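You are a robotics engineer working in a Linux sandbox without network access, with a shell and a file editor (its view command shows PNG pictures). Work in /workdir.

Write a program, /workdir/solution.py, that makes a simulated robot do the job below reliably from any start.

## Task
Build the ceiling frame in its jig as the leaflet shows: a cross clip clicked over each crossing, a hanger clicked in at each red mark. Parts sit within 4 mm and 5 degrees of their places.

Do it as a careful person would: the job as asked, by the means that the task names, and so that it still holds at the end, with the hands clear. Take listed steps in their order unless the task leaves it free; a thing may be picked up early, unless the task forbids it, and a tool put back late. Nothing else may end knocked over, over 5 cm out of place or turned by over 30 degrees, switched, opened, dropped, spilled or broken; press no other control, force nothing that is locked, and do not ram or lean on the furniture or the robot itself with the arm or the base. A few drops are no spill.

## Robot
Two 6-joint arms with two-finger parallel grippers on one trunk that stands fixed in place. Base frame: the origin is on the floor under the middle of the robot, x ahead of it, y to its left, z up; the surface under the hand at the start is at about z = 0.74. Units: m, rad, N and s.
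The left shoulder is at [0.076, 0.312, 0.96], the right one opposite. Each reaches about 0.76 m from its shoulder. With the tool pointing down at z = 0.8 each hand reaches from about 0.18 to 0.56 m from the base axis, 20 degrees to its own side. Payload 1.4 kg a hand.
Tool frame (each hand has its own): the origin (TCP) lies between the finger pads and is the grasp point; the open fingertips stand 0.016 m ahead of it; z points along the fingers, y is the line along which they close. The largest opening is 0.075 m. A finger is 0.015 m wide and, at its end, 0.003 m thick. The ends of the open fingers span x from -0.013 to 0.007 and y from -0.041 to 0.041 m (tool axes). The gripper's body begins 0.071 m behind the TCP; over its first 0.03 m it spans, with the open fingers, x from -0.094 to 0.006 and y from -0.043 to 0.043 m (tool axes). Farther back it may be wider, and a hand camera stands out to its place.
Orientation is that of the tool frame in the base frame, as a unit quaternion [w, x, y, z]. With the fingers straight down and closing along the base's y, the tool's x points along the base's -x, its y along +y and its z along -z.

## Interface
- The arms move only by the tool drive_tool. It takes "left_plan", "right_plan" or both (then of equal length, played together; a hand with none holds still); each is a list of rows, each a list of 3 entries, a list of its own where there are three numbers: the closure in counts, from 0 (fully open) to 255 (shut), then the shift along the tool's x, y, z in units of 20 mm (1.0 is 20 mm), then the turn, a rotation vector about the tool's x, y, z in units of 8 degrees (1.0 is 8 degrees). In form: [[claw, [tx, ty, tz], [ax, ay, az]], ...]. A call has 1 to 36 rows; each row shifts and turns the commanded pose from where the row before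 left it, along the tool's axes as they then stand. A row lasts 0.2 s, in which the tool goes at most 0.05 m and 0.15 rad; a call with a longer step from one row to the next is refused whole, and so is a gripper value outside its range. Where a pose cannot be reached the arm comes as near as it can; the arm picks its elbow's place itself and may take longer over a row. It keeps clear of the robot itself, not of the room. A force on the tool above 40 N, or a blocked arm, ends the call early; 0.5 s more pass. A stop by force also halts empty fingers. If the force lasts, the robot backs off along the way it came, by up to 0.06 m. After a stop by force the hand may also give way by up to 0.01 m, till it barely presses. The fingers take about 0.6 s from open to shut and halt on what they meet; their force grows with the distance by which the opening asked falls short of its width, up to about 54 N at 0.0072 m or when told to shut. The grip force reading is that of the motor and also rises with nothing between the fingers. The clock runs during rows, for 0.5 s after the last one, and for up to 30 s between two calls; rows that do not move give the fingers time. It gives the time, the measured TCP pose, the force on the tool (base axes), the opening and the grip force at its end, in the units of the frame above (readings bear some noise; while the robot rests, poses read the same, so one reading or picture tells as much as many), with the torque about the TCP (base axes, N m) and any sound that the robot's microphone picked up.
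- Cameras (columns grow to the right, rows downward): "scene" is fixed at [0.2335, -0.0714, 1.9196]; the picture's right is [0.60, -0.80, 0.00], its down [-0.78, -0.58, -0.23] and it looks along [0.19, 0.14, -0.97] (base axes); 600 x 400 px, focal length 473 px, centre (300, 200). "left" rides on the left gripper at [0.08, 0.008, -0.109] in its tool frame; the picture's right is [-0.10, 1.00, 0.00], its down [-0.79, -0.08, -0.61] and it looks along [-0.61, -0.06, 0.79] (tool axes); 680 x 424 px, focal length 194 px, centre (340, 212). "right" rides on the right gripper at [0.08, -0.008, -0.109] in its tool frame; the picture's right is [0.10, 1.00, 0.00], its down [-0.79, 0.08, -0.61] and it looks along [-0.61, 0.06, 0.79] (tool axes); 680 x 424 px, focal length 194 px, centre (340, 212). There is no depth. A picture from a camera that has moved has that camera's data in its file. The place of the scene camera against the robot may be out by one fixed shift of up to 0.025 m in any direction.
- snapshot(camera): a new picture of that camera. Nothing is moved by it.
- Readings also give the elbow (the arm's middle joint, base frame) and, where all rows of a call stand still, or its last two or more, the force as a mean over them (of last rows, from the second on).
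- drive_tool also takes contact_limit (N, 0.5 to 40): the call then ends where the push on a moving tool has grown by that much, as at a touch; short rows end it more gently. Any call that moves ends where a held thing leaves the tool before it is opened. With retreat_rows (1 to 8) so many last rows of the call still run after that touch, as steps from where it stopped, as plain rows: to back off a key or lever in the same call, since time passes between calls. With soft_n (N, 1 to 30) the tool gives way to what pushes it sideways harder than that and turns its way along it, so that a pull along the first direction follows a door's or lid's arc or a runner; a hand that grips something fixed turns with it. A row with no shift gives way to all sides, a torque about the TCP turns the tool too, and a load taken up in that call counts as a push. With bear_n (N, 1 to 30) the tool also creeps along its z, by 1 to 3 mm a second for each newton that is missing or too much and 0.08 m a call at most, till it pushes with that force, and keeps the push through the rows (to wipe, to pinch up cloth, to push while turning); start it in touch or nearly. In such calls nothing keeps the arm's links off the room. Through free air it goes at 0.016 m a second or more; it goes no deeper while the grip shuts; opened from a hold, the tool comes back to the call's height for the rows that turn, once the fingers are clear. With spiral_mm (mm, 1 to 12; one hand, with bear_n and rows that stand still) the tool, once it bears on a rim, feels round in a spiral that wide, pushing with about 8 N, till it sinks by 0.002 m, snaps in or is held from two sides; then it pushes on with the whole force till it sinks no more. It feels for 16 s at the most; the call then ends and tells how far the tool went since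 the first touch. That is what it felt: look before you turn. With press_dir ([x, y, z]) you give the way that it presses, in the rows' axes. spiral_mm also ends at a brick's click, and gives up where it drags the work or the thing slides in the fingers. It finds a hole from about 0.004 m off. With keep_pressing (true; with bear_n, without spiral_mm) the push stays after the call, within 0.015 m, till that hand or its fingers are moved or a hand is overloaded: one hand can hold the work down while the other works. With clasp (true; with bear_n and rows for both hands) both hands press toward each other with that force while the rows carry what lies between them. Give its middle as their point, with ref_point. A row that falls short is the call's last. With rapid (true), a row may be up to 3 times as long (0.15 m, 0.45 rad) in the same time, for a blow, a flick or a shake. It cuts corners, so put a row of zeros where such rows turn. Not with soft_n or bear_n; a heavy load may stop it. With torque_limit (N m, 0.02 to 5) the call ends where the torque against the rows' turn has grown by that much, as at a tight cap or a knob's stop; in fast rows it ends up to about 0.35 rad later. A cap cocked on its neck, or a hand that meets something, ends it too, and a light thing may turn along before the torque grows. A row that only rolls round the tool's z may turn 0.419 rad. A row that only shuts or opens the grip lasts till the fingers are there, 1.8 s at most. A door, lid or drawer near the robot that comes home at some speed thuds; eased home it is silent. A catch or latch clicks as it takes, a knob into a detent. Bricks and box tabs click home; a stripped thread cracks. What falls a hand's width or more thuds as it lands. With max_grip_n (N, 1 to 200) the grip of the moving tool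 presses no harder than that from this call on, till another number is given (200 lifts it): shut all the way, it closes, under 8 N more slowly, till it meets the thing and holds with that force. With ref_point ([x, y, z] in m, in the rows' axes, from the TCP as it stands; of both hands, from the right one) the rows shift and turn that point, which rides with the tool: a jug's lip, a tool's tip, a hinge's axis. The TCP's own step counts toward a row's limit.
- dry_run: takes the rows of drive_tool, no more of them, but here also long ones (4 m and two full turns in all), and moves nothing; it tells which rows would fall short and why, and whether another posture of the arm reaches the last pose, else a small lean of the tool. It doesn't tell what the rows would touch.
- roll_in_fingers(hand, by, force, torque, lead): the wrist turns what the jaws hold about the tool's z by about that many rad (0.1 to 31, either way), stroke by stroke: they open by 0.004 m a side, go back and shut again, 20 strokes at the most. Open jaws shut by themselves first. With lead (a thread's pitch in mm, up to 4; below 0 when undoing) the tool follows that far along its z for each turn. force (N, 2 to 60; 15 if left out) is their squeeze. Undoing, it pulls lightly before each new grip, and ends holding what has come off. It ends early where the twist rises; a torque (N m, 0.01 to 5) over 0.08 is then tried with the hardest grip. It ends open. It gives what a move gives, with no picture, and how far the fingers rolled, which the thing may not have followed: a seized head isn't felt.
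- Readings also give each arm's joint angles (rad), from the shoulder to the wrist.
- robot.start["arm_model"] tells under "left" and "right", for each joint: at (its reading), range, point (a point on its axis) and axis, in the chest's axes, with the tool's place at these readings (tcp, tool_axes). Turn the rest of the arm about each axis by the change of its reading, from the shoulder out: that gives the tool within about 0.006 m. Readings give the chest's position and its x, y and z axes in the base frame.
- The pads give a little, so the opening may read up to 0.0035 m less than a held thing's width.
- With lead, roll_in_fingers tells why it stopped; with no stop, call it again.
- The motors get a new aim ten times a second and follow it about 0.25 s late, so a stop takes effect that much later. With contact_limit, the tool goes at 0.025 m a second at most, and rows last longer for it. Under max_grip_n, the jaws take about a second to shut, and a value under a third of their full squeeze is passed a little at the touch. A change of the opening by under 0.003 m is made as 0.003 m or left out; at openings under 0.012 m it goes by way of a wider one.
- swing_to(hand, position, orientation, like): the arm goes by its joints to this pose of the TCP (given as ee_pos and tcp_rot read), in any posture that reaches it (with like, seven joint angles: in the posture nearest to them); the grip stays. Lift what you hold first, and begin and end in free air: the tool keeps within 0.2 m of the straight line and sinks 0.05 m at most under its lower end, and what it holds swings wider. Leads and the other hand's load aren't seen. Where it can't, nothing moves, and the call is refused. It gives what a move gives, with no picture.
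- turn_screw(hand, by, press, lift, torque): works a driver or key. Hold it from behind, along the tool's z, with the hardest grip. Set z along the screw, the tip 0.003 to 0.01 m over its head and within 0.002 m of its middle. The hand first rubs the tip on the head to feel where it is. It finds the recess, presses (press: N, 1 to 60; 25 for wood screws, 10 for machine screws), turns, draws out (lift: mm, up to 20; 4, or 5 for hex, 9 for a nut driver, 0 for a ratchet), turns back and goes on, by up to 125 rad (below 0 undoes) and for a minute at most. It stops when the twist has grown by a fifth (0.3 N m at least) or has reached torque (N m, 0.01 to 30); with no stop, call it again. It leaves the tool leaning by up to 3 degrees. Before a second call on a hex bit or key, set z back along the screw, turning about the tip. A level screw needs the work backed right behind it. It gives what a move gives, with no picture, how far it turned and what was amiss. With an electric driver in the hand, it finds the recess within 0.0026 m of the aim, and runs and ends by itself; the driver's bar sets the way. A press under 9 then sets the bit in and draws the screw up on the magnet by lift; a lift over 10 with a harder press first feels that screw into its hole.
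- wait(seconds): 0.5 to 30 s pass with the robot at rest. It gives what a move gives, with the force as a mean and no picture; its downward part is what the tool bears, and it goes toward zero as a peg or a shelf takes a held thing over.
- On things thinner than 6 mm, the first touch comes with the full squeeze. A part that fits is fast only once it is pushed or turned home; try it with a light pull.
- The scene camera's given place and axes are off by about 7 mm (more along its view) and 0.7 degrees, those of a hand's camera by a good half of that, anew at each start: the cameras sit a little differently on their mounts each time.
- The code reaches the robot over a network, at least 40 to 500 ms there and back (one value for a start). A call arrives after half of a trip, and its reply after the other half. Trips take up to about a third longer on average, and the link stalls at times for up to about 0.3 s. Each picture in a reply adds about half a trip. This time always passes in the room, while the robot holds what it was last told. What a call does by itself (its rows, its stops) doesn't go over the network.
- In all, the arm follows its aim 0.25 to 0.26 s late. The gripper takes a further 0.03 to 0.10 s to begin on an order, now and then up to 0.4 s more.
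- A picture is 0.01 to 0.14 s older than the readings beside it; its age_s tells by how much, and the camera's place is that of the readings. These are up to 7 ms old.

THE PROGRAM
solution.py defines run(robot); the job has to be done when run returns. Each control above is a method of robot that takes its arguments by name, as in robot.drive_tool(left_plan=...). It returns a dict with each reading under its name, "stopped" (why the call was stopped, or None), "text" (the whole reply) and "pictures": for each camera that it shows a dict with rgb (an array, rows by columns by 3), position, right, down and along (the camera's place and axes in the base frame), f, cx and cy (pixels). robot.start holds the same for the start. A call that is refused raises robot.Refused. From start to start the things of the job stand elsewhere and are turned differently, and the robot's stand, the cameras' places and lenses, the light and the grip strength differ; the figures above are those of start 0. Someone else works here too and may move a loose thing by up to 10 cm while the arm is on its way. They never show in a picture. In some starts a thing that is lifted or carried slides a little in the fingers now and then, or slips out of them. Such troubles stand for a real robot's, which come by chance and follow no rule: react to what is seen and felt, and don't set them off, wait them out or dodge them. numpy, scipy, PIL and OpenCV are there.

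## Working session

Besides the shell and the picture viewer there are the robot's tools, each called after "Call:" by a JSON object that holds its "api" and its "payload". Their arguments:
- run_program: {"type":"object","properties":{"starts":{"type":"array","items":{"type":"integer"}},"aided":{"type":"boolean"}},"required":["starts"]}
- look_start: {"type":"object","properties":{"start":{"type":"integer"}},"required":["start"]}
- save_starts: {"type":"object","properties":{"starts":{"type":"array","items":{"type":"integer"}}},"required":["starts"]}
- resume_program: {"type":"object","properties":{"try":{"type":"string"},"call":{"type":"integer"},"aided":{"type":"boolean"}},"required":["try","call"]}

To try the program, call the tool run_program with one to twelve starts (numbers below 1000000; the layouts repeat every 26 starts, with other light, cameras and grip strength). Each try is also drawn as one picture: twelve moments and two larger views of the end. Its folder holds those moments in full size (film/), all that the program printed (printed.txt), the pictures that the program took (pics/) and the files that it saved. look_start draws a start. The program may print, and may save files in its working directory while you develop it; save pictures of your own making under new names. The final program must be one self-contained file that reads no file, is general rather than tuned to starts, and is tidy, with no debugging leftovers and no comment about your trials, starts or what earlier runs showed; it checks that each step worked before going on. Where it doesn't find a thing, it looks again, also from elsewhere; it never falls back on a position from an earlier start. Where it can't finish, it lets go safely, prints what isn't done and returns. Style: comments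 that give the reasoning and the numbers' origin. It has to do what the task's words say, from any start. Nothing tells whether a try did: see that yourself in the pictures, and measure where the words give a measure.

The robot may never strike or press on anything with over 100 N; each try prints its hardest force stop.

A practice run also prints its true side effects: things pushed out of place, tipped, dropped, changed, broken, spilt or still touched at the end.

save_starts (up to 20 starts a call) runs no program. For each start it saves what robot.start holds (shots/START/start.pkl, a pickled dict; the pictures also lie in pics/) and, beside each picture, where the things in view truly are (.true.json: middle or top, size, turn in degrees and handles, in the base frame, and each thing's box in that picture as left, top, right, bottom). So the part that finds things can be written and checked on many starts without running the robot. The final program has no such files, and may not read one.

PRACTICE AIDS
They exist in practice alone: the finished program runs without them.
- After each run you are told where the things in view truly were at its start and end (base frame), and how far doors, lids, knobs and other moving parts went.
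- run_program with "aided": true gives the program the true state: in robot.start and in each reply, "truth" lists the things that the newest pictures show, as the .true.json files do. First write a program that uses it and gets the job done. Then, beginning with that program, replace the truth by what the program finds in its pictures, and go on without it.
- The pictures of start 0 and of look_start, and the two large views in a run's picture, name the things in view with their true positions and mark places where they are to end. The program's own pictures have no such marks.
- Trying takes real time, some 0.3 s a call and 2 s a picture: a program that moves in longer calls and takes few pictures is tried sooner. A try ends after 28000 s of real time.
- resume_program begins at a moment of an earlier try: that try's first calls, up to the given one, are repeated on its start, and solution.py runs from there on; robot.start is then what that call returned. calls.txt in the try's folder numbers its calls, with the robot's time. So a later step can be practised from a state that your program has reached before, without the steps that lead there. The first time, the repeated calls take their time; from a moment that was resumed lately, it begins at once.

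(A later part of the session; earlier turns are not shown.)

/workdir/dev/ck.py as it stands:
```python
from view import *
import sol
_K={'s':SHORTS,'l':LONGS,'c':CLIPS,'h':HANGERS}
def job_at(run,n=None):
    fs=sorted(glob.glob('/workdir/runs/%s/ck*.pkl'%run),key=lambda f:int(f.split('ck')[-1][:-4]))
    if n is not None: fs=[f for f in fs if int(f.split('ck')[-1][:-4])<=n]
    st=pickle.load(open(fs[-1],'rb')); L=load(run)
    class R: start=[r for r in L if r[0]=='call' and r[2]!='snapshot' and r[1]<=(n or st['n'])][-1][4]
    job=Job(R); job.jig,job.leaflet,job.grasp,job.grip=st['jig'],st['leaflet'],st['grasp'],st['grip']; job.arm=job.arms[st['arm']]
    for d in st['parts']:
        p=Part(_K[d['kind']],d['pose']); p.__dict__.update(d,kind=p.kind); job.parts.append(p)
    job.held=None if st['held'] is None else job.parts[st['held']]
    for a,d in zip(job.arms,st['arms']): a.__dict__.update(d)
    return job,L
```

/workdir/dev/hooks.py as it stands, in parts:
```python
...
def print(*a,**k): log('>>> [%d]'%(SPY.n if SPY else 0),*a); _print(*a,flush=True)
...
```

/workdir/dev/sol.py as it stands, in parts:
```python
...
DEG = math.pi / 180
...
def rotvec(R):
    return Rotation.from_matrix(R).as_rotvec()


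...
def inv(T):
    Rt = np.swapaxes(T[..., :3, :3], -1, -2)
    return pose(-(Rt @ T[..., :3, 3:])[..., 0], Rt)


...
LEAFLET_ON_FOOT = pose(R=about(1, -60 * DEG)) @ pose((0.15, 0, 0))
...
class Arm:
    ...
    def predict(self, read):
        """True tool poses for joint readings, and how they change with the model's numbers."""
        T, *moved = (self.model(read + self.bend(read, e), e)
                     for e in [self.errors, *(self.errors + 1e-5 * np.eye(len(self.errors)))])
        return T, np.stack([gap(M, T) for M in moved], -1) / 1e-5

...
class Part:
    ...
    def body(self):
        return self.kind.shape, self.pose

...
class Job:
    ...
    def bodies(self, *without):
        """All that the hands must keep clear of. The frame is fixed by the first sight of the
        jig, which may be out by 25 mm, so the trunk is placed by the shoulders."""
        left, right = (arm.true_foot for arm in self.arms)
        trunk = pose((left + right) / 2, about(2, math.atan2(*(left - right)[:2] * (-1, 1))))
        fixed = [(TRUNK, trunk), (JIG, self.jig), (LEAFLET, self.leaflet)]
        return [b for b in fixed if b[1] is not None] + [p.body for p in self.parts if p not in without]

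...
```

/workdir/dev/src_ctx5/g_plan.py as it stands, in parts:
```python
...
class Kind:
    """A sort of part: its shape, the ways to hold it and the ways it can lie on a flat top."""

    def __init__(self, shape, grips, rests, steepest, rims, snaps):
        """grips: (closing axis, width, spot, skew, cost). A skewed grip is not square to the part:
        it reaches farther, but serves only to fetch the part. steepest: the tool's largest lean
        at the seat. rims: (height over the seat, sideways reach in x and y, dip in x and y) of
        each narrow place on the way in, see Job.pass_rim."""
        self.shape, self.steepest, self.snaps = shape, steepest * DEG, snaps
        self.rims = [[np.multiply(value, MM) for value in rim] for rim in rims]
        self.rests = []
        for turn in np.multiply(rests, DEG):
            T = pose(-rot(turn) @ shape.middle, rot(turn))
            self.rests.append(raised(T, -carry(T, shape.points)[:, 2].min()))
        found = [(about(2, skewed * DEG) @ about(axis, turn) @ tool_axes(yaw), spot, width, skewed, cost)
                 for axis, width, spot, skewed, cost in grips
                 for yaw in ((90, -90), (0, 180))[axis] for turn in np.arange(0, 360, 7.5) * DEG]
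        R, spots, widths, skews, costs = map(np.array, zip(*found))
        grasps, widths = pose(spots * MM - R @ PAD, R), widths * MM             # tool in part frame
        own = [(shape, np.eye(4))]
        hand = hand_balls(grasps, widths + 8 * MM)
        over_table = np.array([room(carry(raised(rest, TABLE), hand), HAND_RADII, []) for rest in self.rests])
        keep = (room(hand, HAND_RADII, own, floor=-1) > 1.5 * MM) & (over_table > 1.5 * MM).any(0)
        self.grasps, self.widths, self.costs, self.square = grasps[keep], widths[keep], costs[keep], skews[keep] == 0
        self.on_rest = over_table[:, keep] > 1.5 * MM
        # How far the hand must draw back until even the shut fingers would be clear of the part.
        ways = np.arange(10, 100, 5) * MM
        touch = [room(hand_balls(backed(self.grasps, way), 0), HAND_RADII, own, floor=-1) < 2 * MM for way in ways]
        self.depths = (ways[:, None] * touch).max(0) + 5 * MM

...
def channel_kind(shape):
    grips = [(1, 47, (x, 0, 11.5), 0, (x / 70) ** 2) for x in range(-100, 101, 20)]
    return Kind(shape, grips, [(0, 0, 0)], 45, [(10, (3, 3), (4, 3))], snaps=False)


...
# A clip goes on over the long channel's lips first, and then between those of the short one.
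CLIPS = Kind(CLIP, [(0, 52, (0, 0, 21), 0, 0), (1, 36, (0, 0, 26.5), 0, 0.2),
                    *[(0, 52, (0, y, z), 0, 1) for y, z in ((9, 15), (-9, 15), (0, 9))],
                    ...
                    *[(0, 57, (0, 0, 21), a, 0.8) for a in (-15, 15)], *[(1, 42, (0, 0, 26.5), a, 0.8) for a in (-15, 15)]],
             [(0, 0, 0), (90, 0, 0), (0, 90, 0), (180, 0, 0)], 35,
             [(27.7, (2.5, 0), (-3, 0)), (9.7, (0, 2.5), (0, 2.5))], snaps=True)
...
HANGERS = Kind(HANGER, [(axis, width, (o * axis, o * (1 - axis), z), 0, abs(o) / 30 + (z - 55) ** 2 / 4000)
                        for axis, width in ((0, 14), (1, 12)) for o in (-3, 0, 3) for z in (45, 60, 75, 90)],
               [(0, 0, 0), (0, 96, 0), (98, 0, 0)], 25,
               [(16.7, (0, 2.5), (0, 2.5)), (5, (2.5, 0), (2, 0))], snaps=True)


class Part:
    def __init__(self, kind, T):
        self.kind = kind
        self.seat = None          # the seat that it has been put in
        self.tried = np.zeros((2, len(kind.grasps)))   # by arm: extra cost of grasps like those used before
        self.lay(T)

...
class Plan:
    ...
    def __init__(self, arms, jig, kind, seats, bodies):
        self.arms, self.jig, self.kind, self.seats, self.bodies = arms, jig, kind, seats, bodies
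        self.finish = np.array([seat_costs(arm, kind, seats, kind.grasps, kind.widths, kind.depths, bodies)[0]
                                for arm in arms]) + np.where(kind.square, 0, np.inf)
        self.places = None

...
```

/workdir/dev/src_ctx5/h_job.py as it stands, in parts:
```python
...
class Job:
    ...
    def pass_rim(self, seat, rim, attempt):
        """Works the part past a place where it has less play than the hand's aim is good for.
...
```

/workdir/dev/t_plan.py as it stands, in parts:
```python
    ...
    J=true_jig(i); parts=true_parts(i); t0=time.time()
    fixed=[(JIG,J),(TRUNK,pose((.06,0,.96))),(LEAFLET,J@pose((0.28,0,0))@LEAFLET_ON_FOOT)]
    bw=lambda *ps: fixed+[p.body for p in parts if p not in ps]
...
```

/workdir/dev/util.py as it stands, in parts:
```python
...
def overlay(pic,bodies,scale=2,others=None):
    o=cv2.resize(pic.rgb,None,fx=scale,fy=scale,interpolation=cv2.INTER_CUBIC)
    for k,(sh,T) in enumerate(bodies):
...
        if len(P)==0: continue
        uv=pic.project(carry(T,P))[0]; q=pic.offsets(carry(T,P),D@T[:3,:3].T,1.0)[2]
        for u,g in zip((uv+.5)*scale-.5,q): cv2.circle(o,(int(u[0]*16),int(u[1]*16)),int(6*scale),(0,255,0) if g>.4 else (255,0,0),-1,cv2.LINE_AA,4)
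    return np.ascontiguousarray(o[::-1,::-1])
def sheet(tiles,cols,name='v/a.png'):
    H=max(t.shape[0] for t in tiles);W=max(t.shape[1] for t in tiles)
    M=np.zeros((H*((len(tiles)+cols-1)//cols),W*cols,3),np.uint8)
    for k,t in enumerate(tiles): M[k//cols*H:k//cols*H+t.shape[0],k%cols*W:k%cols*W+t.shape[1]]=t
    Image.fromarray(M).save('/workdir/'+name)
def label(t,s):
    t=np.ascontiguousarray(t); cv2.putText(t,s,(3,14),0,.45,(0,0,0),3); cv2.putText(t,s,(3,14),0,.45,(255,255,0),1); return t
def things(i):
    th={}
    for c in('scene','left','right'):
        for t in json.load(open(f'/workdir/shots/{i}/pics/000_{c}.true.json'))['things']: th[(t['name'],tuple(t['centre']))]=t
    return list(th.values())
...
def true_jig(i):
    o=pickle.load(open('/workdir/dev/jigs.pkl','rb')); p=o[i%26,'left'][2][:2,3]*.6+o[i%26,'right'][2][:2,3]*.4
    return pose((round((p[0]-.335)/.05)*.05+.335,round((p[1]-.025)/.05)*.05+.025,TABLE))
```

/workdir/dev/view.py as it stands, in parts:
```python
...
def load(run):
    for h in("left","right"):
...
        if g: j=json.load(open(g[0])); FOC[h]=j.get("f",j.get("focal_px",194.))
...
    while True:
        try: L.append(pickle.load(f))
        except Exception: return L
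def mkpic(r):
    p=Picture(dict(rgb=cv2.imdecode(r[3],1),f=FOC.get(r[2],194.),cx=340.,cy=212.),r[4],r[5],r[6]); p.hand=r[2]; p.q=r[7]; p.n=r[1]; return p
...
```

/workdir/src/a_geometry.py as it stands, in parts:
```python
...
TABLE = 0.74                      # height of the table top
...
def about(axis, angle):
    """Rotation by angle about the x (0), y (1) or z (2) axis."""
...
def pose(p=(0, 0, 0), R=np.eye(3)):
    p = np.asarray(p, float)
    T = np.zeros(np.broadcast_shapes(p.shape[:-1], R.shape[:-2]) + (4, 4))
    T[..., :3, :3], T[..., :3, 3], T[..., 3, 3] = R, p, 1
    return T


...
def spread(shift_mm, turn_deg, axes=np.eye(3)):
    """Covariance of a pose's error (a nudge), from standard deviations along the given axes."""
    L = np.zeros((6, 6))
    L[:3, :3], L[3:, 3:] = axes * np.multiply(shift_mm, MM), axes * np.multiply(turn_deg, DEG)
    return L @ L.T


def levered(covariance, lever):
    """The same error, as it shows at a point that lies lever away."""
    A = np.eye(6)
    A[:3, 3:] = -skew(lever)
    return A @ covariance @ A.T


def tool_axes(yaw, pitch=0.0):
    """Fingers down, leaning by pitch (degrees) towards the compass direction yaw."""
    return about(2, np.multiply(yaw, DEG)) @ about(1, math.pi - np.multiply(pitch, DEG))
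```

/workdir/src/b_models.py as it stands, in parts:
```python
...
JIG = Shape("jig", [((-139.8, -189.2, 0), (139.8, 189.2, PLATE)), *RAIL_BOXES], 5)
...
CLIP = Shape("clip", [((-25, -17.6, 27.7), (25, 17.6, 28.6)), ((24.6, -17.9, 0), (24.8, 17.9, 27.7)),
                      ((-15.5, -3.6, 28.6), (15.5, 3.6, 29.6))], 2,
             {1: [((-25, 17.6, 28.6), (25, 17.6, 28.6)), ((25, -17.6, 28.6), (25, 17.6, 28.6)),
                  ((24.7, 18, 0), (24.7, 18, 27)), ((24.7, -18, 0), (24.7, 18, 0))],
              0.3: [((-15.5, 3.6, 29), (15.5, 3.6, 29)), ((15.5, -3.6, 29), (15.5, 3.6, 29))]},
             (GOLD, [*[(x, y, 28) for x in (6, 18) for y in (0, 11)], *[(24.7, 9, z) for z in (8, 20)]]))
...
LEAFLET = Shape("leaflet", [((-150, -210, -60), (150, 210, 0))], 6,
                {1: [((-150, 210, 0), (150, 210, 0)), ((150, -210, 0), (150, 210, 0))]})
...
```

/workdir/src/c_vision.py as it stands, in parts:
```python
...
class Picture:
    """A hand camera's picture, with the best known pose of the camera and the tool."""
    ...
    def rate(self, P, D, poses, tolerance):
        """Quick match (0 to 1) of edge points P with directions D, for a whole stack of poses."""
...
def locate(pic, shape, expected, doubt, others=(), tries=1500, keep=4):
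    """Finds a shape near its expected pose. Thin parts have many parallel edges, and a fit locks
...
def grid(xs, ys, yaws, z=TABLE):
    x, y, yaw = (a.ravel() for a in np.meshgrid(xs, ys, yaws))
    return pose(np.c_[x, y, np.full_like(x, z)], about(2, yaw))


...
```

```bash
cd /workdir/dev && export OMP_NUM_THREADS=1 OPENBLAS_NUM_THREADS=1 && python - <<'E'
import pickle,glob,numpy as np
from sol import *
np.set_printoptions(precision=3,suppress=True)
for d in sorted(glob.glob('../runs/01[456]*')):
    fs=sorted(glob.glob(d+'/ck*.pkl'),key=lambda f:int(f.split('ck')[-1][:-4]))
    if not fs: continue
    st=pickle.load(open(fs[0],'rb'))
    if st['leaflet'] is None: continue
    T=inv(st['jig'])@st['leaflet']@inv(LEAFLET_ON_FOOT)
    print(d, st['jig'][:3,3], rotvec(st['jig'][:3,:3])[2]/DEG, T[:3,3], rotvec(T[:3,:3])[2]/DEG, [a['errors'][:4].round(3) for a in st['arms']])
E
```

```text
../runs/014_start15 [0.336 0.015 0.74 ] 0.792800609340266 [ 0.28 -0.   -0.  ] -2.5653774980194405e-17 [array([ 0.007, -0.016, -0.   ,  0.011]), array([ 0.018, -0.011, -0.001,  0.018])]
../runs/014_start18 [0.337 0.063 0.74 ] 1.5900127694216306 [ 0.28 -0.   -0.  ] 3.2156509391355997e-17 [array([ 0.005, -0.022, -0.   ,  0.025]), array([ 0.006, -0.016, -0.001,  0.037])]
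../runs/014_start22 [0.328 0.081 0.74 ] 0.5111032882556256 [ 0.28 -0.   -0.  ] -1.9888054315166577e-18 [array([-0.016,  0.001, -0.001,  0.001]), array([-0.003,  0.001, -0.   , -0.001])]
../runs/014_start3 [0.333 0.056 0.74 ] -1.2702728486093302 [ 0.28 -0.   -0.  ] 5.762446417656305e-17 [array([ 0.017, -0.015, -0.001, -0.028]), array([ 0.   , -0.012, -0.   , -0.01 ])]
../runs/015_start15 [0.343 0.035 0.74 ] -2.0111049185120615 [ 0.272  0.064 -0.   ] -3.0000000000000004 [array([ 0.026,  0.019, -0.   , -0.041]), array([ 0.007,  0.021, -0.   , -0.031])]
../runs/015_start18 [0.335 0.07  0.74 ] -2.5331403533552384 [ 0.296  0.016 -0.   ] 1.5 [array([ 0.018,  0.005, -0.001, -0.052]), array([-0.024,  0.009, -0.   , -0.032])]
../runs/015_start22 [0.335 0.073 0.74 ] 2.7890971369506987 [ 0.28 -0.04 -0.  ] 4.5 [array([-0.021, -0.015, -0.002,  0.039]), array([ 0.018, -0.019, -0.   ,  0.042])]
../runs/015_start5 [0.441 0.01  0.74 ] -3.4950537214616286 [ 0.304 -0.064 -0.   ] 5.195934814246512e-17 [array([ 0.041,  0.004, -0.001, -0.063]), array([-0.019,  0.009, -0.   , -0.052])]
../runs/016_start1 [0.429 0.075 0.74 ] -0.8196370807016186 [ 0.288  0.    -0.   ] 2.6050575539410062e-17 [array([ 0.002,  0.013, -0.001, -0.014]), array([-0.015,  0.008, -0.001,  0.001])]
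../runs/016_start10 [0.439 0.11  0.74 ] -4.800684408123837 [ 0.296  0.056 -0.   ] 1.5 [array([ 0.036,  0.017, -0.002, -0.084]), array([-0.039,  0.023, -0.001, -0.064])]
../runs/016_start15 [0.343 0.036 0.74 ] -1.9418898943460523 [ 0.272  0.064 -0.   ] -1.5 [array([ 0.025,  0.018, -0.001, -0.037]), array([ 0.008,  0.023,  0.   , -0.033])]
../runs/016_start2 [0.432 0.116 0.74 ] -1.3224438163532692 [ 0.296  0.008 -0.   ] 4.3200575377921504e-17 [array([ 0.003,  0.001, -0.001, -0.022]), array([-0.023, -0.001, -0.001, -0.011])]
../runs/016_start22 [0.334 0.074 0.74 ] 2.782357373744615 [ 0.28 -0.04 -0.  ] 4.5 [array([-0.02 , -0.016, -0.001,  0.041]), array([ 0.018, -0.018, -0.   ,  0.04 ])]
../runs/016_start3 [0.336 0.09  0.74 ] 0.14040595518521704 [ 0.296  0.008 -0.   ] 7.694471828659148e-18 [array([ 0.013,  0.013, -0.001, -0.005]), array([ 0.011,  0.013, -0.   ,  0.015])]
../runs/016_start6 [0.44  0.123 0.74 ] -1.4048426247428143 [ 0.288  0.    -0.   ] -1.5 [array([ 0.019,  0.009, -0.002, -0.024]), array([-0.002,  0.007, -0.   , -0.023])]
../runs/016_start7 [0.385 0.185 0.74 ] 0.2234339331824508 [ 0.296  0.032 -0.   ] 1.5 [array([ 0.013,  0.01 , -0.001,  0.002]), array([ 0.008,  0.009, -0.   ,  0.008])]
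```

```bash
cd /workdir/dev && cat util.py t_leaf.py view.py | head -150
```

```text
import sys,pickle,time,json; sys.path.insert(0,'/workdir/dev')
from sol import *
from PIL import Image
np.set_printoptions(precision=2,suppress=True,linewidth=170)
def q2R(q): return Rotation.from_quat([q[1],q[2],q[3],q[0]]).as_matrix()
def overlay(pic,bodies,scale=2,others=None):
    o=cv2.resize(pic.rgb,None,fx=scale,fy=scale,interpolation=cv2.INTER_CUBIC)
    for k,(sh,T) in enumerate(bodies):
        P,D,*_=visible_edges(pic,sh,T,[b for j,b in enumerate(bodies) if j!=k and not isinstance(b[0],Fingers)])
        if len(P)==0: continue
        uv=pic.project(carry(T,P))[0]; q=pic.offsets(carry(T,P),D@T[:3,:3].T,1.0)[2]
        for u,g in zip((uv+.5)*scale-.5,q): cv2.circle(o,(int(u[0]*16),int(u[1]*16)),int(6*scale),(0,255,0) if g>.4 else (255,0,0),-1,cv2.LINE_AA,4)
    return np.ascontiguousarray(o[::-1,::-1])
def sheet(tiles,cols,name='v/a.png'):
    H=max(t.shape[0] for t in tiles);W=max(t.shape[1] for t in tiles)
    M=np.zeros((H*((len(tiles)+cols-1)//cols),W*cols,3),np.uint8)
    for k,t in enumerate(tiles): M[k//cols*H:k//cols*H+t.shape[0],k%cols*W:k%cols*W+t.shape[1]]=t
    Image.fromarray(M).save('/workdir/'+name)
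def label(t,s):
    t=np.ascontiguousarray(t); cv2.putText(t,s,(3,14),0,.45,(0,0,0),3); cv2.putText(t,s,(3,14),0,.45,(255,255,0),1); return t
def things(i):
    th={}
    for c in('scene','left','right'):
        for t in json.load(open(f'/workdir/shots/{i}/pics/000_{c}.true.json'))['things']: th[(t['name'],tuple(t['centre']))]=t
    return list(th.values())
KINDS={'s':SHORTS,'l':LONGS,'g':CLIPS,'c':HANGERS}
def truthpose(t):
    R=about(2,t['yaw']*DEG)
    if t['tilt']>45: R=R@about(1,t['tilt']*DEG)
    return pose(np.array(t['centre'])-R[:,2]*t['size'][2]/2,R)
def true_parts(i): return [Part(KINDS[t['name'][0]],truthpose(t)) for t in things(i%26) if t['name']!='leaflet']
def true_jig(i):
    o=pickle.load(open('/workdir/dev/jigs.pkl','rb')); p=o[i%26,'left'][2][:2,3]*.6+o[i%26,'right'][2][:2,3]*.4
    return pose((round((p[0]-.335)/.05)*.05+.335,round((p[1]-.025)/.05)*.05+.025,TABLE))
from util import *
from finger import mount
L=pickle.load(open('runs/005_start22/log.pkl','rb'))
tiles=[]
for k in(0,2,13,14):
    tag,cam,o,st=L[k]; T=pose(st[cam+'_ee_pos'],q2R(st[cam+'_tcp_rot'])); pic=Picture(o['pictures'][cam],T,mount(cam),0.0749)
    best=None
    for Ln in(280,290,297,305,315):
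      sh=Shape('leaflet',[((-Ln/2,-210,-5),(Ln/2,210,0))],6,[((-Ln/2,210,0),(Ln/2,210,0)),((Ln/2,-210,0),(Ln/2,210,0))])
      for lean in(20,25,30):
        E=pose((0.708,0.042,0.74),about(2,3*DEG))@pose((-0.0965,0,0),about(1,-(90-lean)*DEG))@pose((Ln/2*MM,0,0))
        m=locate(pic,sh,E,spread(10,2.5),tries=3000)
        if best is None or m.score>best[0].score: best=(m,sh,Ln)
    m,sh,Ln=best; print(k,Ln,m.score,m.seen,'lean',np.degrees(np.arcsin(m.pose[2,2])),carry(m.pose,np.array([[-Ln/2*MM,0,0],[Ln/2*MM,0,0]])).ravel()*1000)
    tiles.append(overlay(pic,[(sh,m.pose)],1.2))
L=pickle.load(open('runs/006_start7/log.pkl','rb')); Ts=pickle.load(open('dev/jig7.pkl','rb'));Tj=pose((0.381,0.174,0.74))
for k in(18,22,2,19):
    tag,cam,o,st=L[k]; pic=Picture(o['pictures'][cam],Tj@inv(Ts[k])@inv(mount(cam)),mount(cam),0.0749);Ln=297;best=None
    sh=Shape('leaflet',[((-Ln/2,-210,-5),(Ln/2,210,0))],6,[((-Ln/2,210,0),(Ln/2,210,0)),((Ln/2,-210,0),(Ln/2,210,0))])
    for lean in(20,25,30):
        E=pose((0.381+.38,0.174-.03,0.74))@pose((-0.0965,0,0),about(1,-(90-lean)*DEG))@pose((Ln/2*MM,0,0))
        m=locate(pic,sh,E,spread((20,20,1),(.2,2,3),lever=E[:3,0]*Ln/2*MM),tries=5000)
        if best is None or m.score>best.score: best=m
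    m=best;print(k,Ln,m.score,m.seen,'lean',np.degrees(np.arcsin(m.pose[2,2])),carry(m.pose,np.array([[-Ln/2*MM,0,0],[Ln/2*MM,0,0]])).ravel()*1000)
    tiles.append(overlay(pic,[(sh,m.pose)],1.2))
sheet(tiles[:2]+tiles[3:7],2)
# view.py run id[:zoom] ...   overlays of logged fits
from util import *
import glob
SH={s.name:s for s in(JIG,SHORT,LONG,CLIP,HANGER,LEAFLET,TRUNK)}
FOC={}
def load(run):
    for h in("left","right"):
        g=sorted(glob.glob("/workdir/runs/%s/pics/*_%s.json"%(run,h)))
        if g: j=json.load(open(g[0])); FOC[h]=j.get("f",j.get("focal_px",194.))
    f=open(glob.glob('/workdir/runs/%s/log.pkl'%run)[0],'rb');L=[]
    while True:
        try: L.append(pickle.load(f))
        except Exception: return L
def mkpic(r):
    p=Picture(dict(rgb=cv2.imdecode(r[3],1),f=FOC.get(r[2],194.),cx=340.,cy=212.),r[4],r[5],r[6]); p.hand=r[2]; p.q=r[7]; p.n=r[1]; return p
def render(L,n,scale,crop=None,raw=False):
    pic=mkpic([r for r in L if r[0]=='pic' and r[1]==n][0]); o=cv2.resize(pic.rgb,None,fx=scale,fy=scale,interpolation=cv2.INTER_CUBIC); txt=str(n)
    for r in L:
        if r[0]=='fit' and r[1]==n and r[2] in SH and not raw:
            pic.tool=r[3]; sh=SH[r[2]]; T=r[7]; txt+=' %s %.2f'%(r[2][:4],r[8])
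            P,D,*_=visible_edges(pic,sh,T,[(SH[a],b) for a,b in r[6]])
            if len(P)==0: continue
            uv=pic.project(carry(T,P))[0]; q=pic.offsets(carry(T,P),D@T[:3,:3].T,1.0)[2]
            for u,g in zip((uv+.5)*scale-.5,q): cv2.circle(o,(int(u[0]*16),int(u[1]*16)),int(8+2*scale),(0,255,0) if g>.4 else (255,0,0),-1,cv2.LINE_AA,4)
    o=o[::-1,::-1]
    if crop: o=o[int(crop[1]*scale):int(crop[3]*scale),int(crop[0]*scale):int(crop[2]*scale)]
    return label(o,txt)
if __name__=='__main__':
    L=load(sys.argv[1]); tiles=[]; A=sys.argv[2:]; cols=1 if len(A)==1 else 2 if len(A)<=6 else 3; W=1500//cols if cols==1 else 1800//cols
    for a in A:
        n,*c=a.split(':'); raw=n.endswith('r'); n=int(n.rstrip('r'))
        crop=None if not c else (220,150,460,330) if c[0]=='z' else [int(v) for v in c[0].split(',')]
        tiles.append(render(L,n,W/(crop[2]-crop[0] if crop else 680),crop,raw))
    sheet(tiles,cols)
```

```bash
cd /workdir/dev && export OMP_NUM_THREADS=1 OPENBLAS_NUM_THREADS=1 && cat > t_leaf2.py <<'E'
from ck import *
tiles=[]
for run in sys.argv[1:]:
    job,L=job_at(run,55)
    pics=[]
    fits={r[1]:r for r in L if r[0]=='fit' and r[2]=='jig'}
    for r in L:
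        if r[0]=='pic' and r[1]<52:
            p=mkpic(r); f=fits.get(r[1])
            a=job.arms[r[2]=='right']
            if f is not None and f[8]>.65 and f[9]>.06: p.tool=job.jig@inv(f[7])@f[3]
            else: p.tool=a.predict(r[7])[0]
            pics.append(p)
    out=[]
    for p in pics:
        m=locate(p,LEAFLET,job.jig@pose((.3,0,0))@LEAFLET_ON_FOOT,levered(spread((15,30,2),(.3,1.5,3)),(job.jig@LEAFLET_ON_FOOT)[:3,3]-job.jig[:3,3]),job.bodies()[:2],3000)
        if m.seen>.25:
            T=inv(job.jig)@m.pose@inv(LEAFLET_ON_FOOT); out.append((m.score,m.seen,p,m)); print(run,p.n,'%.2f %.2f'%(m.score,m.seen),T[:3,3]*1000,rotvec(T[:3,:3])/DEG)
    out.sort(key=lambda o:-o[1])
    for o in out[:2]: tiles.append(label(overlay(o[2],[(LEAFLET,o[3].pose)],1.2),run+' %d'%o[2].n))
sheet(tiles,2)
E
python t_leaf2.py 016_start15 016_start22 016_start10
```

```text
016_start15 6 0.95 0.43 [274.27  63.68   0.89] [ 0.15 -0.4  -1.84]
016_start15 8 0.93 0.54 [273.39  62.55   1.25] [-0.13 -0.92 -1.85]
016_start15 10 0.92 0.47 [273.92  63.82   1.07] [ 0.2  -0.03 -1.89]
016_start15 12 0.76 0.29 [305.36  78.62   0.17] [ 0.    0.85 -2.05]
016_start15 14 0.46 0.27 [300.83 -47.9   -0.46] [ 0.01  1.07 -1.49]
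016_start15 24 0.90 0.48 [278.36  67.47  -2.25] [ 0.11  0.45 -0.92]
016_start15 29 0.72 0.31 [284.75 -47.19   0.3 ] [ 0.08 -0.82 -2.36]
016_start15 31 0.77 0.30 [287.42  50.68  -0.42] [ 0.04 -0.15 -1.77]
016_start15 33 0.93 0.70 [272.47  62.45   2.82] [ 0.12 -0.25 -2.05]
016_start15 35 0.97 0.63 [273.03  63.68   3.22] [ 0.14 -0.22 -2.05]
016_start15 37 0.95 0.41 [275.38  67.53  -0.21] [ 0.39 -0.55 -1.91]
016_start15 39 0.77 0.30 [270.96 -44.57  -0.29] [ 0.03  0.2  -2.2 ]
016_start15 47 0.96 0.43 [275.85  64.9   -0.32] [ 0.03 -0.15 -1.97]
016_start15 49 0.97 0.41 [273.81  62.54   2.37] [-0.17 -0.41 -2.03]
016_start22 6 0.81 0.42 [279.04 -33.97  -0.56] [-0.03  0.25  3.29]
016_start22 8 0.84 0.54 [274.84 -37.78   2.71] [-0.14 -0.72  2.8 ]
016_start22 10 0.88 0.55 [275.42 -36.64   1.57] [0.12 0.19 2.8 ]
016_start22 24 0.85 0.42 [335.4   31.25  -2.4 ] [-0.06 -0.06  1.91]
016_start22 29 0.85 0.53 [276.6  -38.21   1.6 ] [-0.15 -1.48  2.31]
016_start22 31 0.84 0.28 [280.23 -41.83  -0.14] [-0.05 -0.07  2.43]
016_start22 33 0.84 0.67 [274.02 -37.35   2.52] [ 0.07 -0.38  2.31]
016_start22 35 0.91 0.57 [275.3  -37.52   2.59] [-0.08 -0.16  2.73]
016_start22 37 0.88 0.40 [277.28 -34.23   1.1 ] [0.09 0.05 3.03]
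016_start22 39 0.96 0.28 [275.96 -37.18   0.92] [ 0.07 -0.24  2.9 ]
016_start22 47 0.86 0.41 [279.75 -35.81  -0.44] [-0.    0.32  3.16]
016_start10 6 0.91 0.33 [293.92  58.69   0.47] [ 0.04 -0.34  1.87]
016_start10 8 0.66 0.42 [293.87  -2.08   0.14] [-0.04 -1.13  1.99]
016_start10 10 0.74 0.32 [289.98  55.65   0.45] [0.03 0.11 1.47]
016_start10 12 0.79 0.34 [289.6   52.07   0.36] [-0.07  0.34  1.41]
016_start10 33 0.81 0.67 [288.68  55.14   2.75] [ 0.18 -0.58  0.91]
016_start10 35 0.91 0.60 [294.08  58.95  -0.96] [-0.19  0.33  0.99]
016_start10 37 0.90 0.40 [290.35  55.4    0.8 ] [-0.13 -0.84  0.91]
016_start10 39 0.57 0.37 [302.9  -49.24  -0.1 ] [-0.02  0.07  0.91]
016_start10 47 0.91 0.45 [290.62  54.99   2.84] [ 0.32 -0.34  1.97]
```

View /workdir/v/a.png

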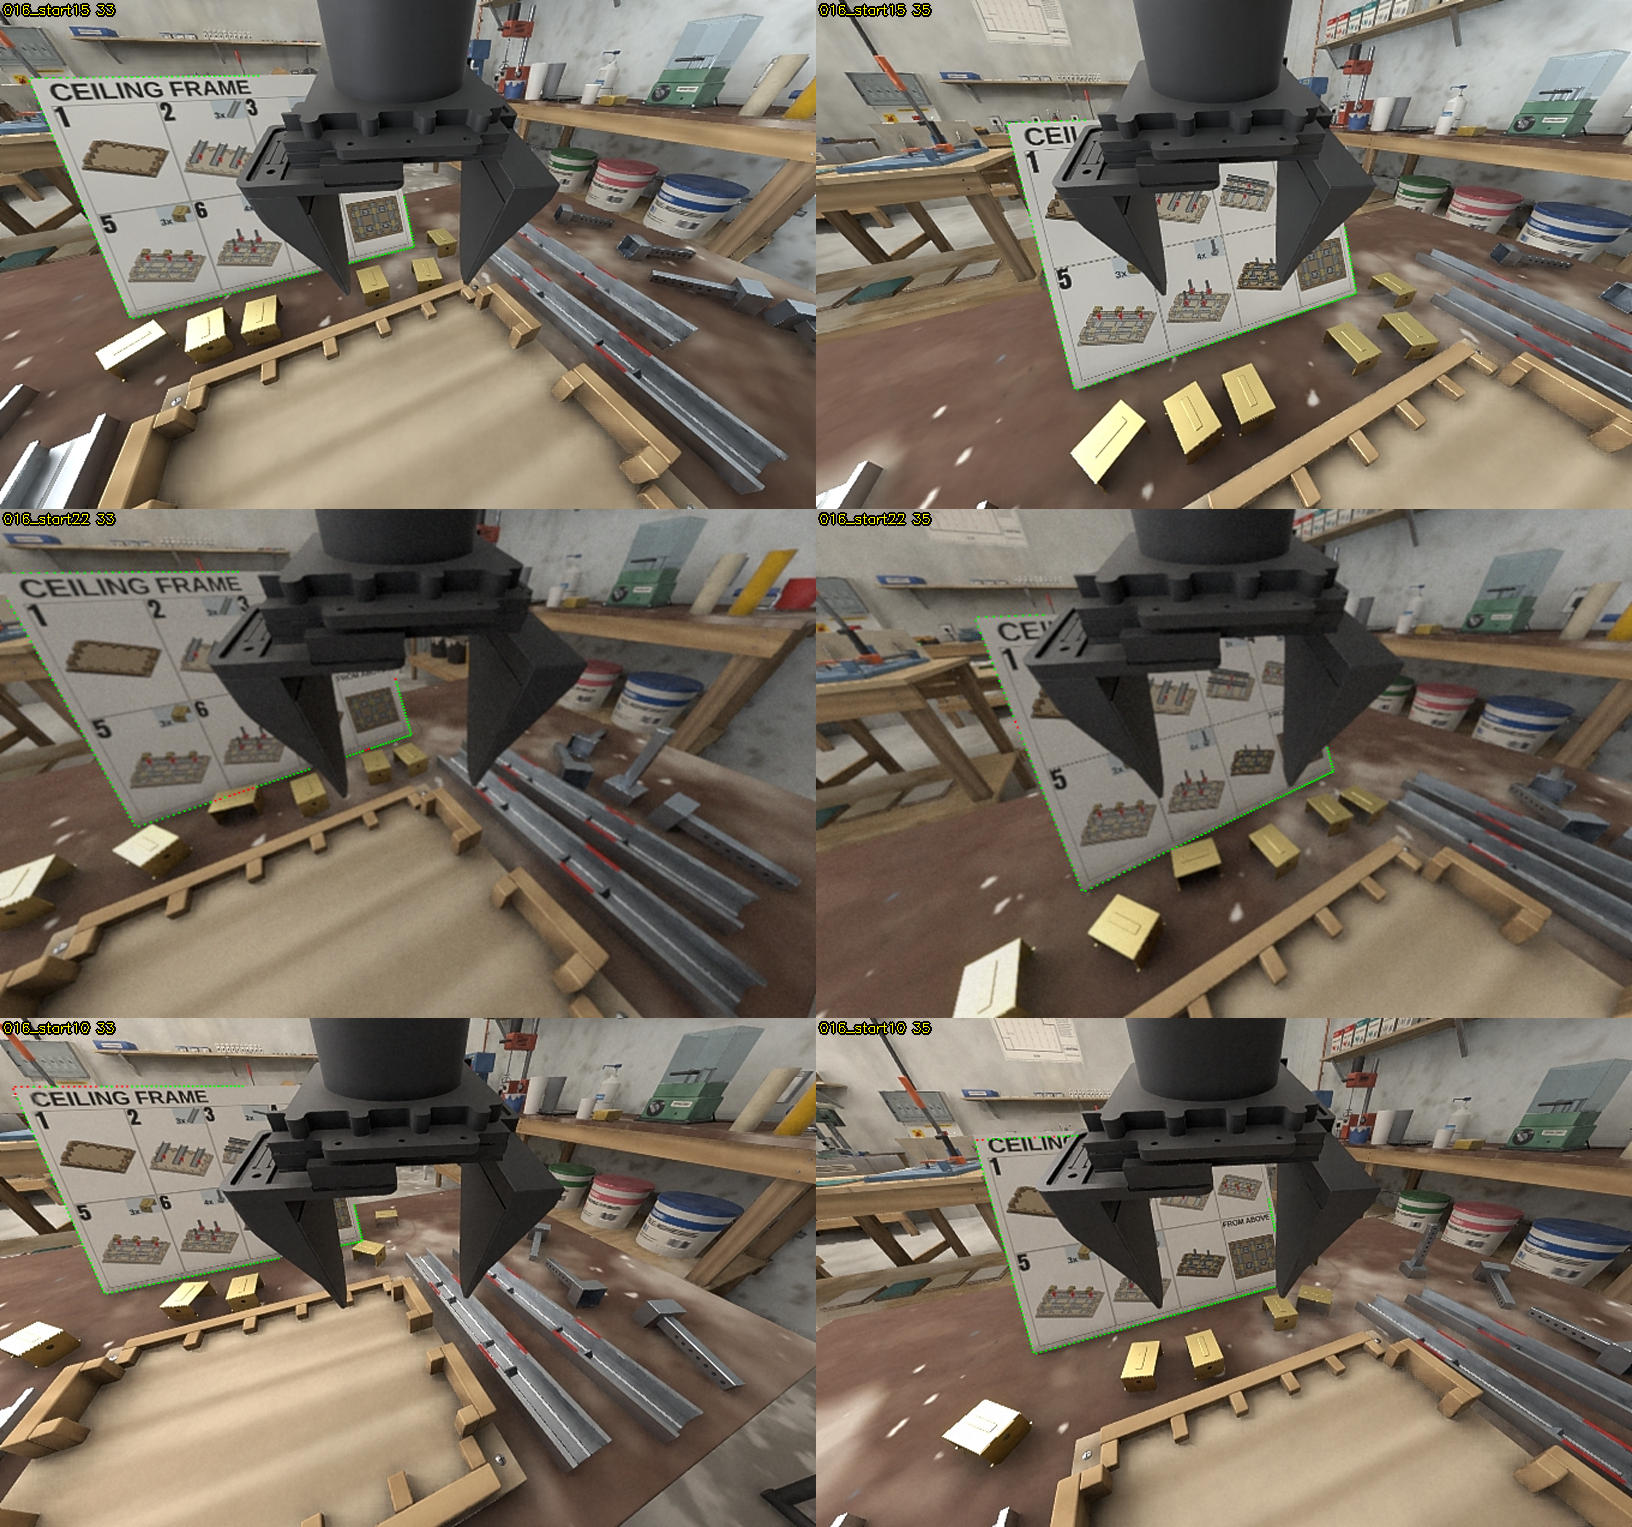

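```bash
cd /workdir/dev && export OMP_NUM_THREADS=1 OPENBLAS_NUM_THREADS=1 && cp -r ../src src_ctx6 && python - <<'E'
from util import *
for i in (15,22,10,0):
    print(i,[t for t in things(i) if t['name']=='leaflet'],true_jig(i)[:3,3])
E
cat >> util.py <<'E'
def true_leaflet(i):
    t=[t for t in things(i%26) if t['name']=='leaflet'][0]; R=about(2,((t['yaw']+45)%90-45)*DEG)
    return pose((*t['centre'][:2],TABLE),R)@pose((-0.0965,0,0))@LEAFLET_ON_FOOT
E
```

```text
15 [] [0.34 0.03 0.74]
22 [{'name': 'leaflet', 'centre': [0.708, 0.042, 0.873], 'size': [0.42, 0.193, 0.265], 'yaw': -87.0, 'tilt': 0, 'foot_top_z': [0.74, 1.005], 'box': [312, 252, 517, 407]}] [0.34 0.08 0.74]
10 [] [0.44 0.12 0.74]
0 [] [0.44 0.12 0.74]
```

```bash
cd /workdir/dev && export OMP_NUM_THREADS=1 OPENBLAS_NUM_THREADS=1 && cat > mkleaf.py <<'E'
from util import *
out={}
for i in range(26):
    st=pickle.load(open('/workdir/shots/%d/start.pkl'%i,'rb')); s=st['pictures']['scene']
    C=pose(s['position'],np.array([s['right'],s['down'],s['along']]).T)
    m=pose((0.08,0,-.1)); pic=Picture(s,C@inv(m),m,.075); pic.body[:]=False
    J=true_jig(i)
    tops=np.nonzero(JIG.points[:,2]>.02)[0][::3]
    pl=grid(J[0,3]+np.arange(-.04,.04,.002),J[1,3]+np.arange(-.04,.04,.002),np.arange(-2,2.1,.5)*DEG)
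    Js=pl[pic.rate(JIG.points[tops],JIG.directions[tops],pl,1.5).argmax()]
    pl=Js@grid(np.arange(0.24,0.34,0.003),np.arange(-0.1,0.1,0.003),np.arange(-6,6.1,1)*DEG,0)@LEAFLET_ON_FOOT
    r=pic.rate(LEAFLET.points[::2],LEAFLET.directions[::2],pl,1.5); L=inv(Js)@pl[r.argmax()]
    F=L@inv(LEAFLET_ON_FOOT); print(i,F[:2,3],rotvec(F[:3,:3])[2]/DEG,r.max().round(2)); out[i]=J@L
pickle.dump(out,open('leaf.pkl','wb'))
E
python mkleaf.py; cat >> util.py <<'E'
def true_leaflet(i): return pickle.load(open('/workdir/dev/leaf.pkl','rb'))[i%26]
E
sed -i 's/(LEAFLET,J@pose((0.28,0,0))@LEAFLET_ON_FOOT)/(LEAFLET,true_leaflet(i))/' t_plan.py
```

```text
0 [0.27 0.05] 4.999999999999999 0.66
1 [ 0.29 -0.  ] 0.0 0.48
2 [0.3  0.01] -0.9999999999999998 0.61
3 [0.3  0.01] 2.0 0.6
4 [0.29 0.  ] 0.0 0.73
5 [ 0.31 -0.06] -0.9999999999999998 0.5
6 [ 0.3  -0.01] -0.9999999999999998 0.64
7 [0.3  0.03] 2.0 0.53
8 [ 0.3  -0.02] -5.868585316924904e-18 0.59
9 [ 0.29 -0.03] 0.0 0.71
10 [0.29 0.05] 0.9999999999999998 0.64
11 [0.3  0.01] 2.0 0.68
12 [ 0.3 -0. ] 2.0 0.6
13 [ 0.28 -0.03] 1.0 0.81
14 [0.29 0.07] -3.0 0.52
15 [0.28 0.06] -3.0000000000000004 0.31
16 [0.31 0.02] 0.0 0.56
17 [0.29 0.01] 1.0 0.6
18 [0.29 0.01] 2.0 0.6
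19 [0.28 0.02] 0.0 0.56
20 [0.3  0.03] -0.9999999999999998 0.86
21 [ 0.29 -0.01] -3.0000000000000004 0.51
22 [ 0.28 -0.04] 2.0 0.67
23 [ 0.29 -0.01] 0.9999999999999998 0.64
24 [0.3  0.02] -1.0 0.66
25 [0.28 0.03] 5.868585316924904e-18 0.48
```

```bash
cd /workdir && export OMP_NUM_THREADS=1 OPENBLAS_NUM_THREADS=1 && python - <<'E'
import re
p='src/g_plan.py'; s=open(p).read()
s=s.replace('''    def __init__(self, shape, grips, rests, steepest, rims, snaps):
        """grips: (closing axis, width, spot, skew, cost). A skewed grip is not square to the part:
        it reaches farther, but serves only to fetch the part. steepest: the tool's largest lean
        at the seat. rims: (height over the seat, sideways reach in x and y, dip in x and y) of
        each narrow place on the way in, see Job.pass_rim."""''','''    def __init__(self, shape, firm, loose, rests, steepest, rims, snaps):
        """A grip is (closing axis, width, spot, skew, cost). The firm ones are fit for seating the
        part; the loose ones, on edges or askew, reach farther but serve only to fetch it.
        steepest: the tool's largest lean at the seat. rims: (height over the seat, sideways reach
        in x and y, dip in x and y) of each narrow place on the way in, see Job.pass_rim."""''')
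s=s.replace('''        found = [(about(2, skewed * DEG) @ about(axis, turn) @ tool_axes(yaw), spot, width, skewed, cost)
                 for axis, width, spot, skewed, cost in grips
                 for yaw in ((90, -90), (0, 180))[axis] for turn in np.arange(0, 360, 7.5) * DEG]
        R, spots, widths, skews, costs = map(np.array, zip(*found))''','''        found = [(about(2, skewed * DEG) @ about(axis, turn) @ tool_axes(yaw), spot, width, cost, k < len(firm))
                 for k, (axis, width, spot, skewed, cost) in enumerate(firm + loose)
                 for yaw in ((90, -90), (0, 180))[axis] for turn in np.arange(0, 360, 15 if skewed else 7.5) * DEG]
        R, spots, widths, costs, firm = map(np.array, zip(*found))''')
s=s.replace('''self.costs, self.square = grasps[keep], widths[keep], costs[keep], skews[keep] == 0''','''self.costs, self.firm = grasps[keep], widths[keep], costs[keep], firm[keep]''')
s=s.replace('''    return Kind(shape, grips, [(0, 0, 0)], 45,''','''    return Kind(shape, grips, [], [(0, 0, 0)], 45,''')
a=s.index('CLIPS = Kind'); b=s.index('             [(0, 0, 0), (90, 0, 0), (0, 90, 0)')
s=s[:a]+'''CLIPS = Kind(CLIP, [(0, 52, (0, 0, 21), 0, 0), *[(0, 52, (0, y, z), 0, 1) for y, z in ((9, 15), (-9, 15), (0, 9))]],
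             [(1, 36, (0, 0, 26.5), 0, 0.3), *[(1, 36, (x, 0, 16), 0, 1) for x in (-23, 23)],
              *[(0, 57, (0, 0, 21), a, 0.8) for a in (-15, 15)], *[(1, 42, (0, 0, 26.5), a, 0.8) for a in (-15, 15)]],
'''+s[b:]
s=s.replace('''for z in (45, 60, 75, 90)],
''','''for z in (45, 60, 75, 90)],
               [(axis, 17, (o * axis, o * (1 - axis), z), a, 0.5 + abs(a) / 40) for axis in (0, 1)
                for o in (-3, 3) for z in (35, 50, 80) for a in (-35, -20, 20, 35)],
''')
s=s.replace('kind.square','kind.firm')
open(p,'w').write(s)
E
sed -i 's/kind.square/kind.firm/' src/h_job.py dev/t_plan.py; python build.py && cd dev && (python t_plan.py $(seq 0 12) > /tmp/p1.txt & python t_plan.py $(seq 13 25) > /tmp/p2.txt; wait; cat /tmp/p1.txt /tmp/p2.txt)
```

```text
import 1.3 [276, 272, 469, 2143]
0 [0.44 0.12] 15 30s 25 sL0>0 sL7>7 sL7>7 lR14>14 lR37>37 cL22>22 cL30*~30 cL0>0 cL37*~37 cL0>0 cL37*~37 cL0>0 cR37*~37 cL7>7 cR59*~59 cR14>14 hR50~45 hL7>7 hR36~59 hL7>7 hR36~59 hR7>7 hR54_54 hR43~52 hL7>7
1 [0.44 0.08] 15 39s 25 sL0>0 sL7>7 sL7>7 lR7>7 lR30>30 cL30>30 cL30>30 cL37*~37 cL0>0 cR45~45 cR7>7 cR45*~45 cL22>22 RAKEl40:[0.67 0.04][-0.05  0.13] cL30*~30 cL0>0 hR50~45 hL14>14 hR43~52 hR22>22 hR36~59 hR0>0 hR1_1 hR35~59 hL0>0
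2 [0.44 0.12] 15 31s 25 sL0>0 sL7>7 sL7>7 lR14>14 lL22>22 cL30*~30 cL0>0 cL37>37 cL37*~37 cL0>0 cL37*~37 cL0>0 cR52~52 cL7>7 cR59*~59 cR14>14 hR43~52 hL7>7 hR43~52 hL14>14 hR54*~45 hR7>7 hR1_1 hL36~59 hL0>0
3 [0.34 0.08] 15 29s 19 sL0>0 sL7>7 sL7>7 lR0>0 lR7>7 cL0>0 cL0>0 cL14>14 cR7>7 cR14>14 cL14>14 hR50~45 hR7>7 hR50~45 hL0>0 hR36~59 hR0>0 hR28~67 hR7>7
4 [0.39 0.03] 15 42s 26 sL0>0 sL7>7 sL7>7 lR0>0 lR7>7 cL14>14 cR22>22 cL30*~30 cL0>0 cR22*~22 cR0>0 cL30*~30 cL0>0 cL37*~37 cL0>0 hR20~75 hR7>7 hR1_1 hL50~45 hL0>0 hR1_1 hR35~59 hR0>0 hR1_1 hL43~52 hL0>0
5 [0.44 0.03] 15 36s 25 sL0>0 sL7>7 sL14>14 lR0>0 lR14>14 cR22>22 cL30*~30 cL0>0 cL30*~30 cL0>0 cL37*~37 cL0>0 cR37*~37 cR0>0 RAKEr40:[ 0.68 -0.11][-0.1  -0.12] cR22>22 hR50~45 hR14>14 hR43~52 hL22>22 hR36~59 hR0>0 hR1_1 hL36~59 hL0>0
6 [0.44 0.12] 15 32s 24 sL0>0 sL7>7 RAKEl40:[0.6  0.62][-0.14 -0.08] sL7>7 lR14>14 lR37>37 cL22>22 cR30>30 cL37>37 cL37>37 cL37*~37 cL0>0 RAKEr40:[ 0.67 -0.02][-0.1  -0.12] cR14*~14 cL7>7 hR50~45 hL7>7 hR43~52 hL7>7 hR36~59 hR7>7 hR1_1 hL50~45 hL0>0
7 [0.39 0.18] 15 24s 21 sL0>0 sL7>7 sL7>7 lL7>7 lL22>22 cL7>7 cL22>22 cL7>7 cL14>14 cL30>30 cR37~37 cL0>0 hL50~45 hL0>0 hR43~52 hL0>0 hR36~59 hL0>0 hR16_16 hR35~59 hL0>0
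8 [0.44 0.12] 15 23s 23 sL0>0 sL7>7 sL7>7 lR14>14 lR37>37 cL30>30 cL30>30 cL37*~37 cL0>0 cR45~45 cL7>7 cL45*~45 cL0>0 cL45*~45 cL14>14 hR0~0 hL0>0 hR43~52 hL14>14 hR28~67 hR7>7 hR28~67 hL0>0
9 [0.34 0.08] 15 31s 21 sL0>0 sL7>7 sL7>7 lR0>0 lR7>7 cL0>0 cL7>7 cL7>7 cL22>22 cL30>30 cR22*~22 cL7>7 hR43~52 hR7>7 hR36~59 hL0>0 hR36~59 hR0>0 hR1_1 hL36~59 hL0>0
10 [0.44 0.12] 15 26s 25 sL0>0 sL7>7 sL7>7 lR14>14 lR37>37 cL22>22 cL30*~30 cL0>0 cL30*~30 cL0>0 cL37*~37 cL0>0 cR45*~45 cL7>7 RAKEr59:[ 0.78 -0.1 ][-0.16 -0.03] cR30>30 hR37~37 hL7>7 hR50~45 hL14>14 hR28~67 hR7>7 hR1_1 hL36~59 hL0>0
11 [0.44 0.03] 15 33s 25 sL0>0 sL7>7 sL14>14 lR0>0 lR14>14 cL30>30 cR30*~30 cR0>0 cL37*~37 cL0>0 cL52*~52 cL0>0 cR37*~37 cR0>0 RAKEl40:[0.67 0.01][-0.05  0.15] cL30>30 hR43~52 hR14>14 hR36~59 hL7>7 hR28~67 hR0>0 hR39_39 hR35~59 hL0>0
12 [0.39 0.03] 15 29s 21 sL0>0 sL7>7 sL7>7 lR0>0 lR7>7 cL7>7 cL22>22 cL22>22 cR30>30 cR22*~22 cR7>7 cR37*~37 cL0>0 hR36~59 hR7>7 hR36~59 hL0>0 hR36~59 hR0>0 hR40*~59 hR7>7
import 1.3 [276, 272, 469, 2143]
13 [ 0.39 -0.03] 15 22s 20 sL0>0 sL7>7 sL14>14 lR0>0 lR0>0 cL14>14 cR14>14 cL30>30 cL30>30 cR22*~22 cR0>0 cR37*~37 cL0>0 hR0>0 hR50~45 hR14>14 hR54*~45 hR0>0 hR40*~59 hR0>0
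14 [0.39 0.03] 15 42s 23 sL0>0 sL7>7 sL7>7 lR0>0 lR7>7 cL7>7 cR22>22 cL14>14 cL22*~22 cL0>0 cR37>37 cR37*~37 cR7>7 hR36~59 hR7>7 hR28~67 hL0>0 hR1_1 hR50~45 hR0>0 hR16_16 hR35~59 hR7>7
15 [0.34 0.03] 15 31s 20 sL0>0 sL7>7 sL7>7 lR0>0 lR0>0 cL0>0 cL7>7 cL7>7 cR7>7 cR0>0 cR22>22 hR50~45 hR0>0 hR43~52 hL0>0 hR36~59 hR0>0 hR1_1 hR50~45 hR0>0
16 [0.44 0.12] 15 24s 22 sL0>0 sL7>7 sL7>7 lR14>14 lR37>37 cL30>30 cL30*~30 cL0>0 cL37>37 cL45*~45 cL0>0 cR45*~45 cL14>14 cL37>37 hR50~45 hL7>7 hR50~45 hL14>14 hR36~59 hR7>7 hR43~52 hL0>0
17 [0.39 0.18] 15 27s 23 sL0>0 sL7>7 sL7>7 lL7>7 lR14>14 cL14>14 cL7>7 cL22*~22 cL0>0 cL37>37 cL37*~37 cL0>0 cR45~45 cL0>0 hR36~59 hL0>0 hR50~45 hL0>0 hR50~45 hL0>0 hR1_1 hL43~52 hL0>0
18 [0.34 0.08] 15 21s 19 sL0>0 sL7>7 sL7>7 lR0>0 lR7>7 cL7>7 cR14>14 cL14>14 cR22>22 cL30>30 cL30*~30 cL0>0 hR7>7 hR50~45 hL0>0 hR36~59 hR0>0 hR36~59 hR7>7
19 [0.39 0.08] 15 28s 21 sL0>0 sL7>7 sL7>7 lR0>0 lR14>14 cL14>14 cL7>7 cL30>30 cL22>22 cR30*~30 cR0>0 cL45~45 cL0>0 hR22>22 hR36~59 hL14>14 hR43~52 hR0>0 hR1_1 hR50~45 hR14>14
20 [ 0.44 -0.03] 15 33s 24 sL0>0 sL7>7 sL22>22 lR0>0 lR14>14 cL14>14 cL37>37 cR37*~37 cL0>0 cR37*~37 cR0>0 cR37*~37 cL0>0 cR37>37 hR50~45 hR7>7 hR28~67 hL14>14 hR9_8 hR35~59 hR0>0 hR39_39 hR35~59 hL0>0
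21 [0.44 0.12] 15 29s 25 sL0>0 sL7>7 sL7>7 lR14>14 lR37>37 cL30*~30 cL0>0 cL37*~37 cL0>0 cR45~45 cL0>0 cL37*~37 cL0>0 cR45~45 cL7>7 cL37>37 hR36~59 hL0>0 hR43~52 hL14>14 hR13~82 hR7>7 hR31_31 hR35~59 hL14>14
22 [0.34 0.08] 15 24s 19 sL0>0 sL7>7 sL7>7 lR0>0 lR7>7 cL0>0 cL7>7 cL14>14 cR7>7 cR22>22 cL22>22 hR7>7 hR28~67 hL0>0 hR28~67 hR0>0 hR1_1 hR50~45 hR7>7
23 [0.39 0.08] 15 26s 20 sL0>0 sL7>7 sL7>7 lR0>0 lR14>14 cL14>14 cR22>22 cL7>7 cL14>14 cL30>30 cR30*~30 cL7>7 hR36~59 hL0>0 hR36~59 hR7>7 hR28~67 hR0>0 hR20~75 hR14>14
24 [0.34 0.03] 15 28s 19 sL0>0 sL7>7 sL7>7 lR0>0 lR0>0 cL0>0 cL7>7 cL14>14 cR14>14 cR30>30 cL30>30 hR50~45 hR0>0 hR36~59 hL0>0 hR36~59 hR0>0 hR28~67 hR0>0
25 [0.39 0.08] 15 29s 21 sL0>0 sL7>7 sL7>7 lR0>0 lR14>14 cL14>14 cL14>14 cL22>22 cL30>30 cR30*~30 cL7>7 cR37~37 cL14>14 hR50~45 hR7>7 hR50~45 hL14>14 hR43~52 hR0>0 hR28~67 hL7>7
```

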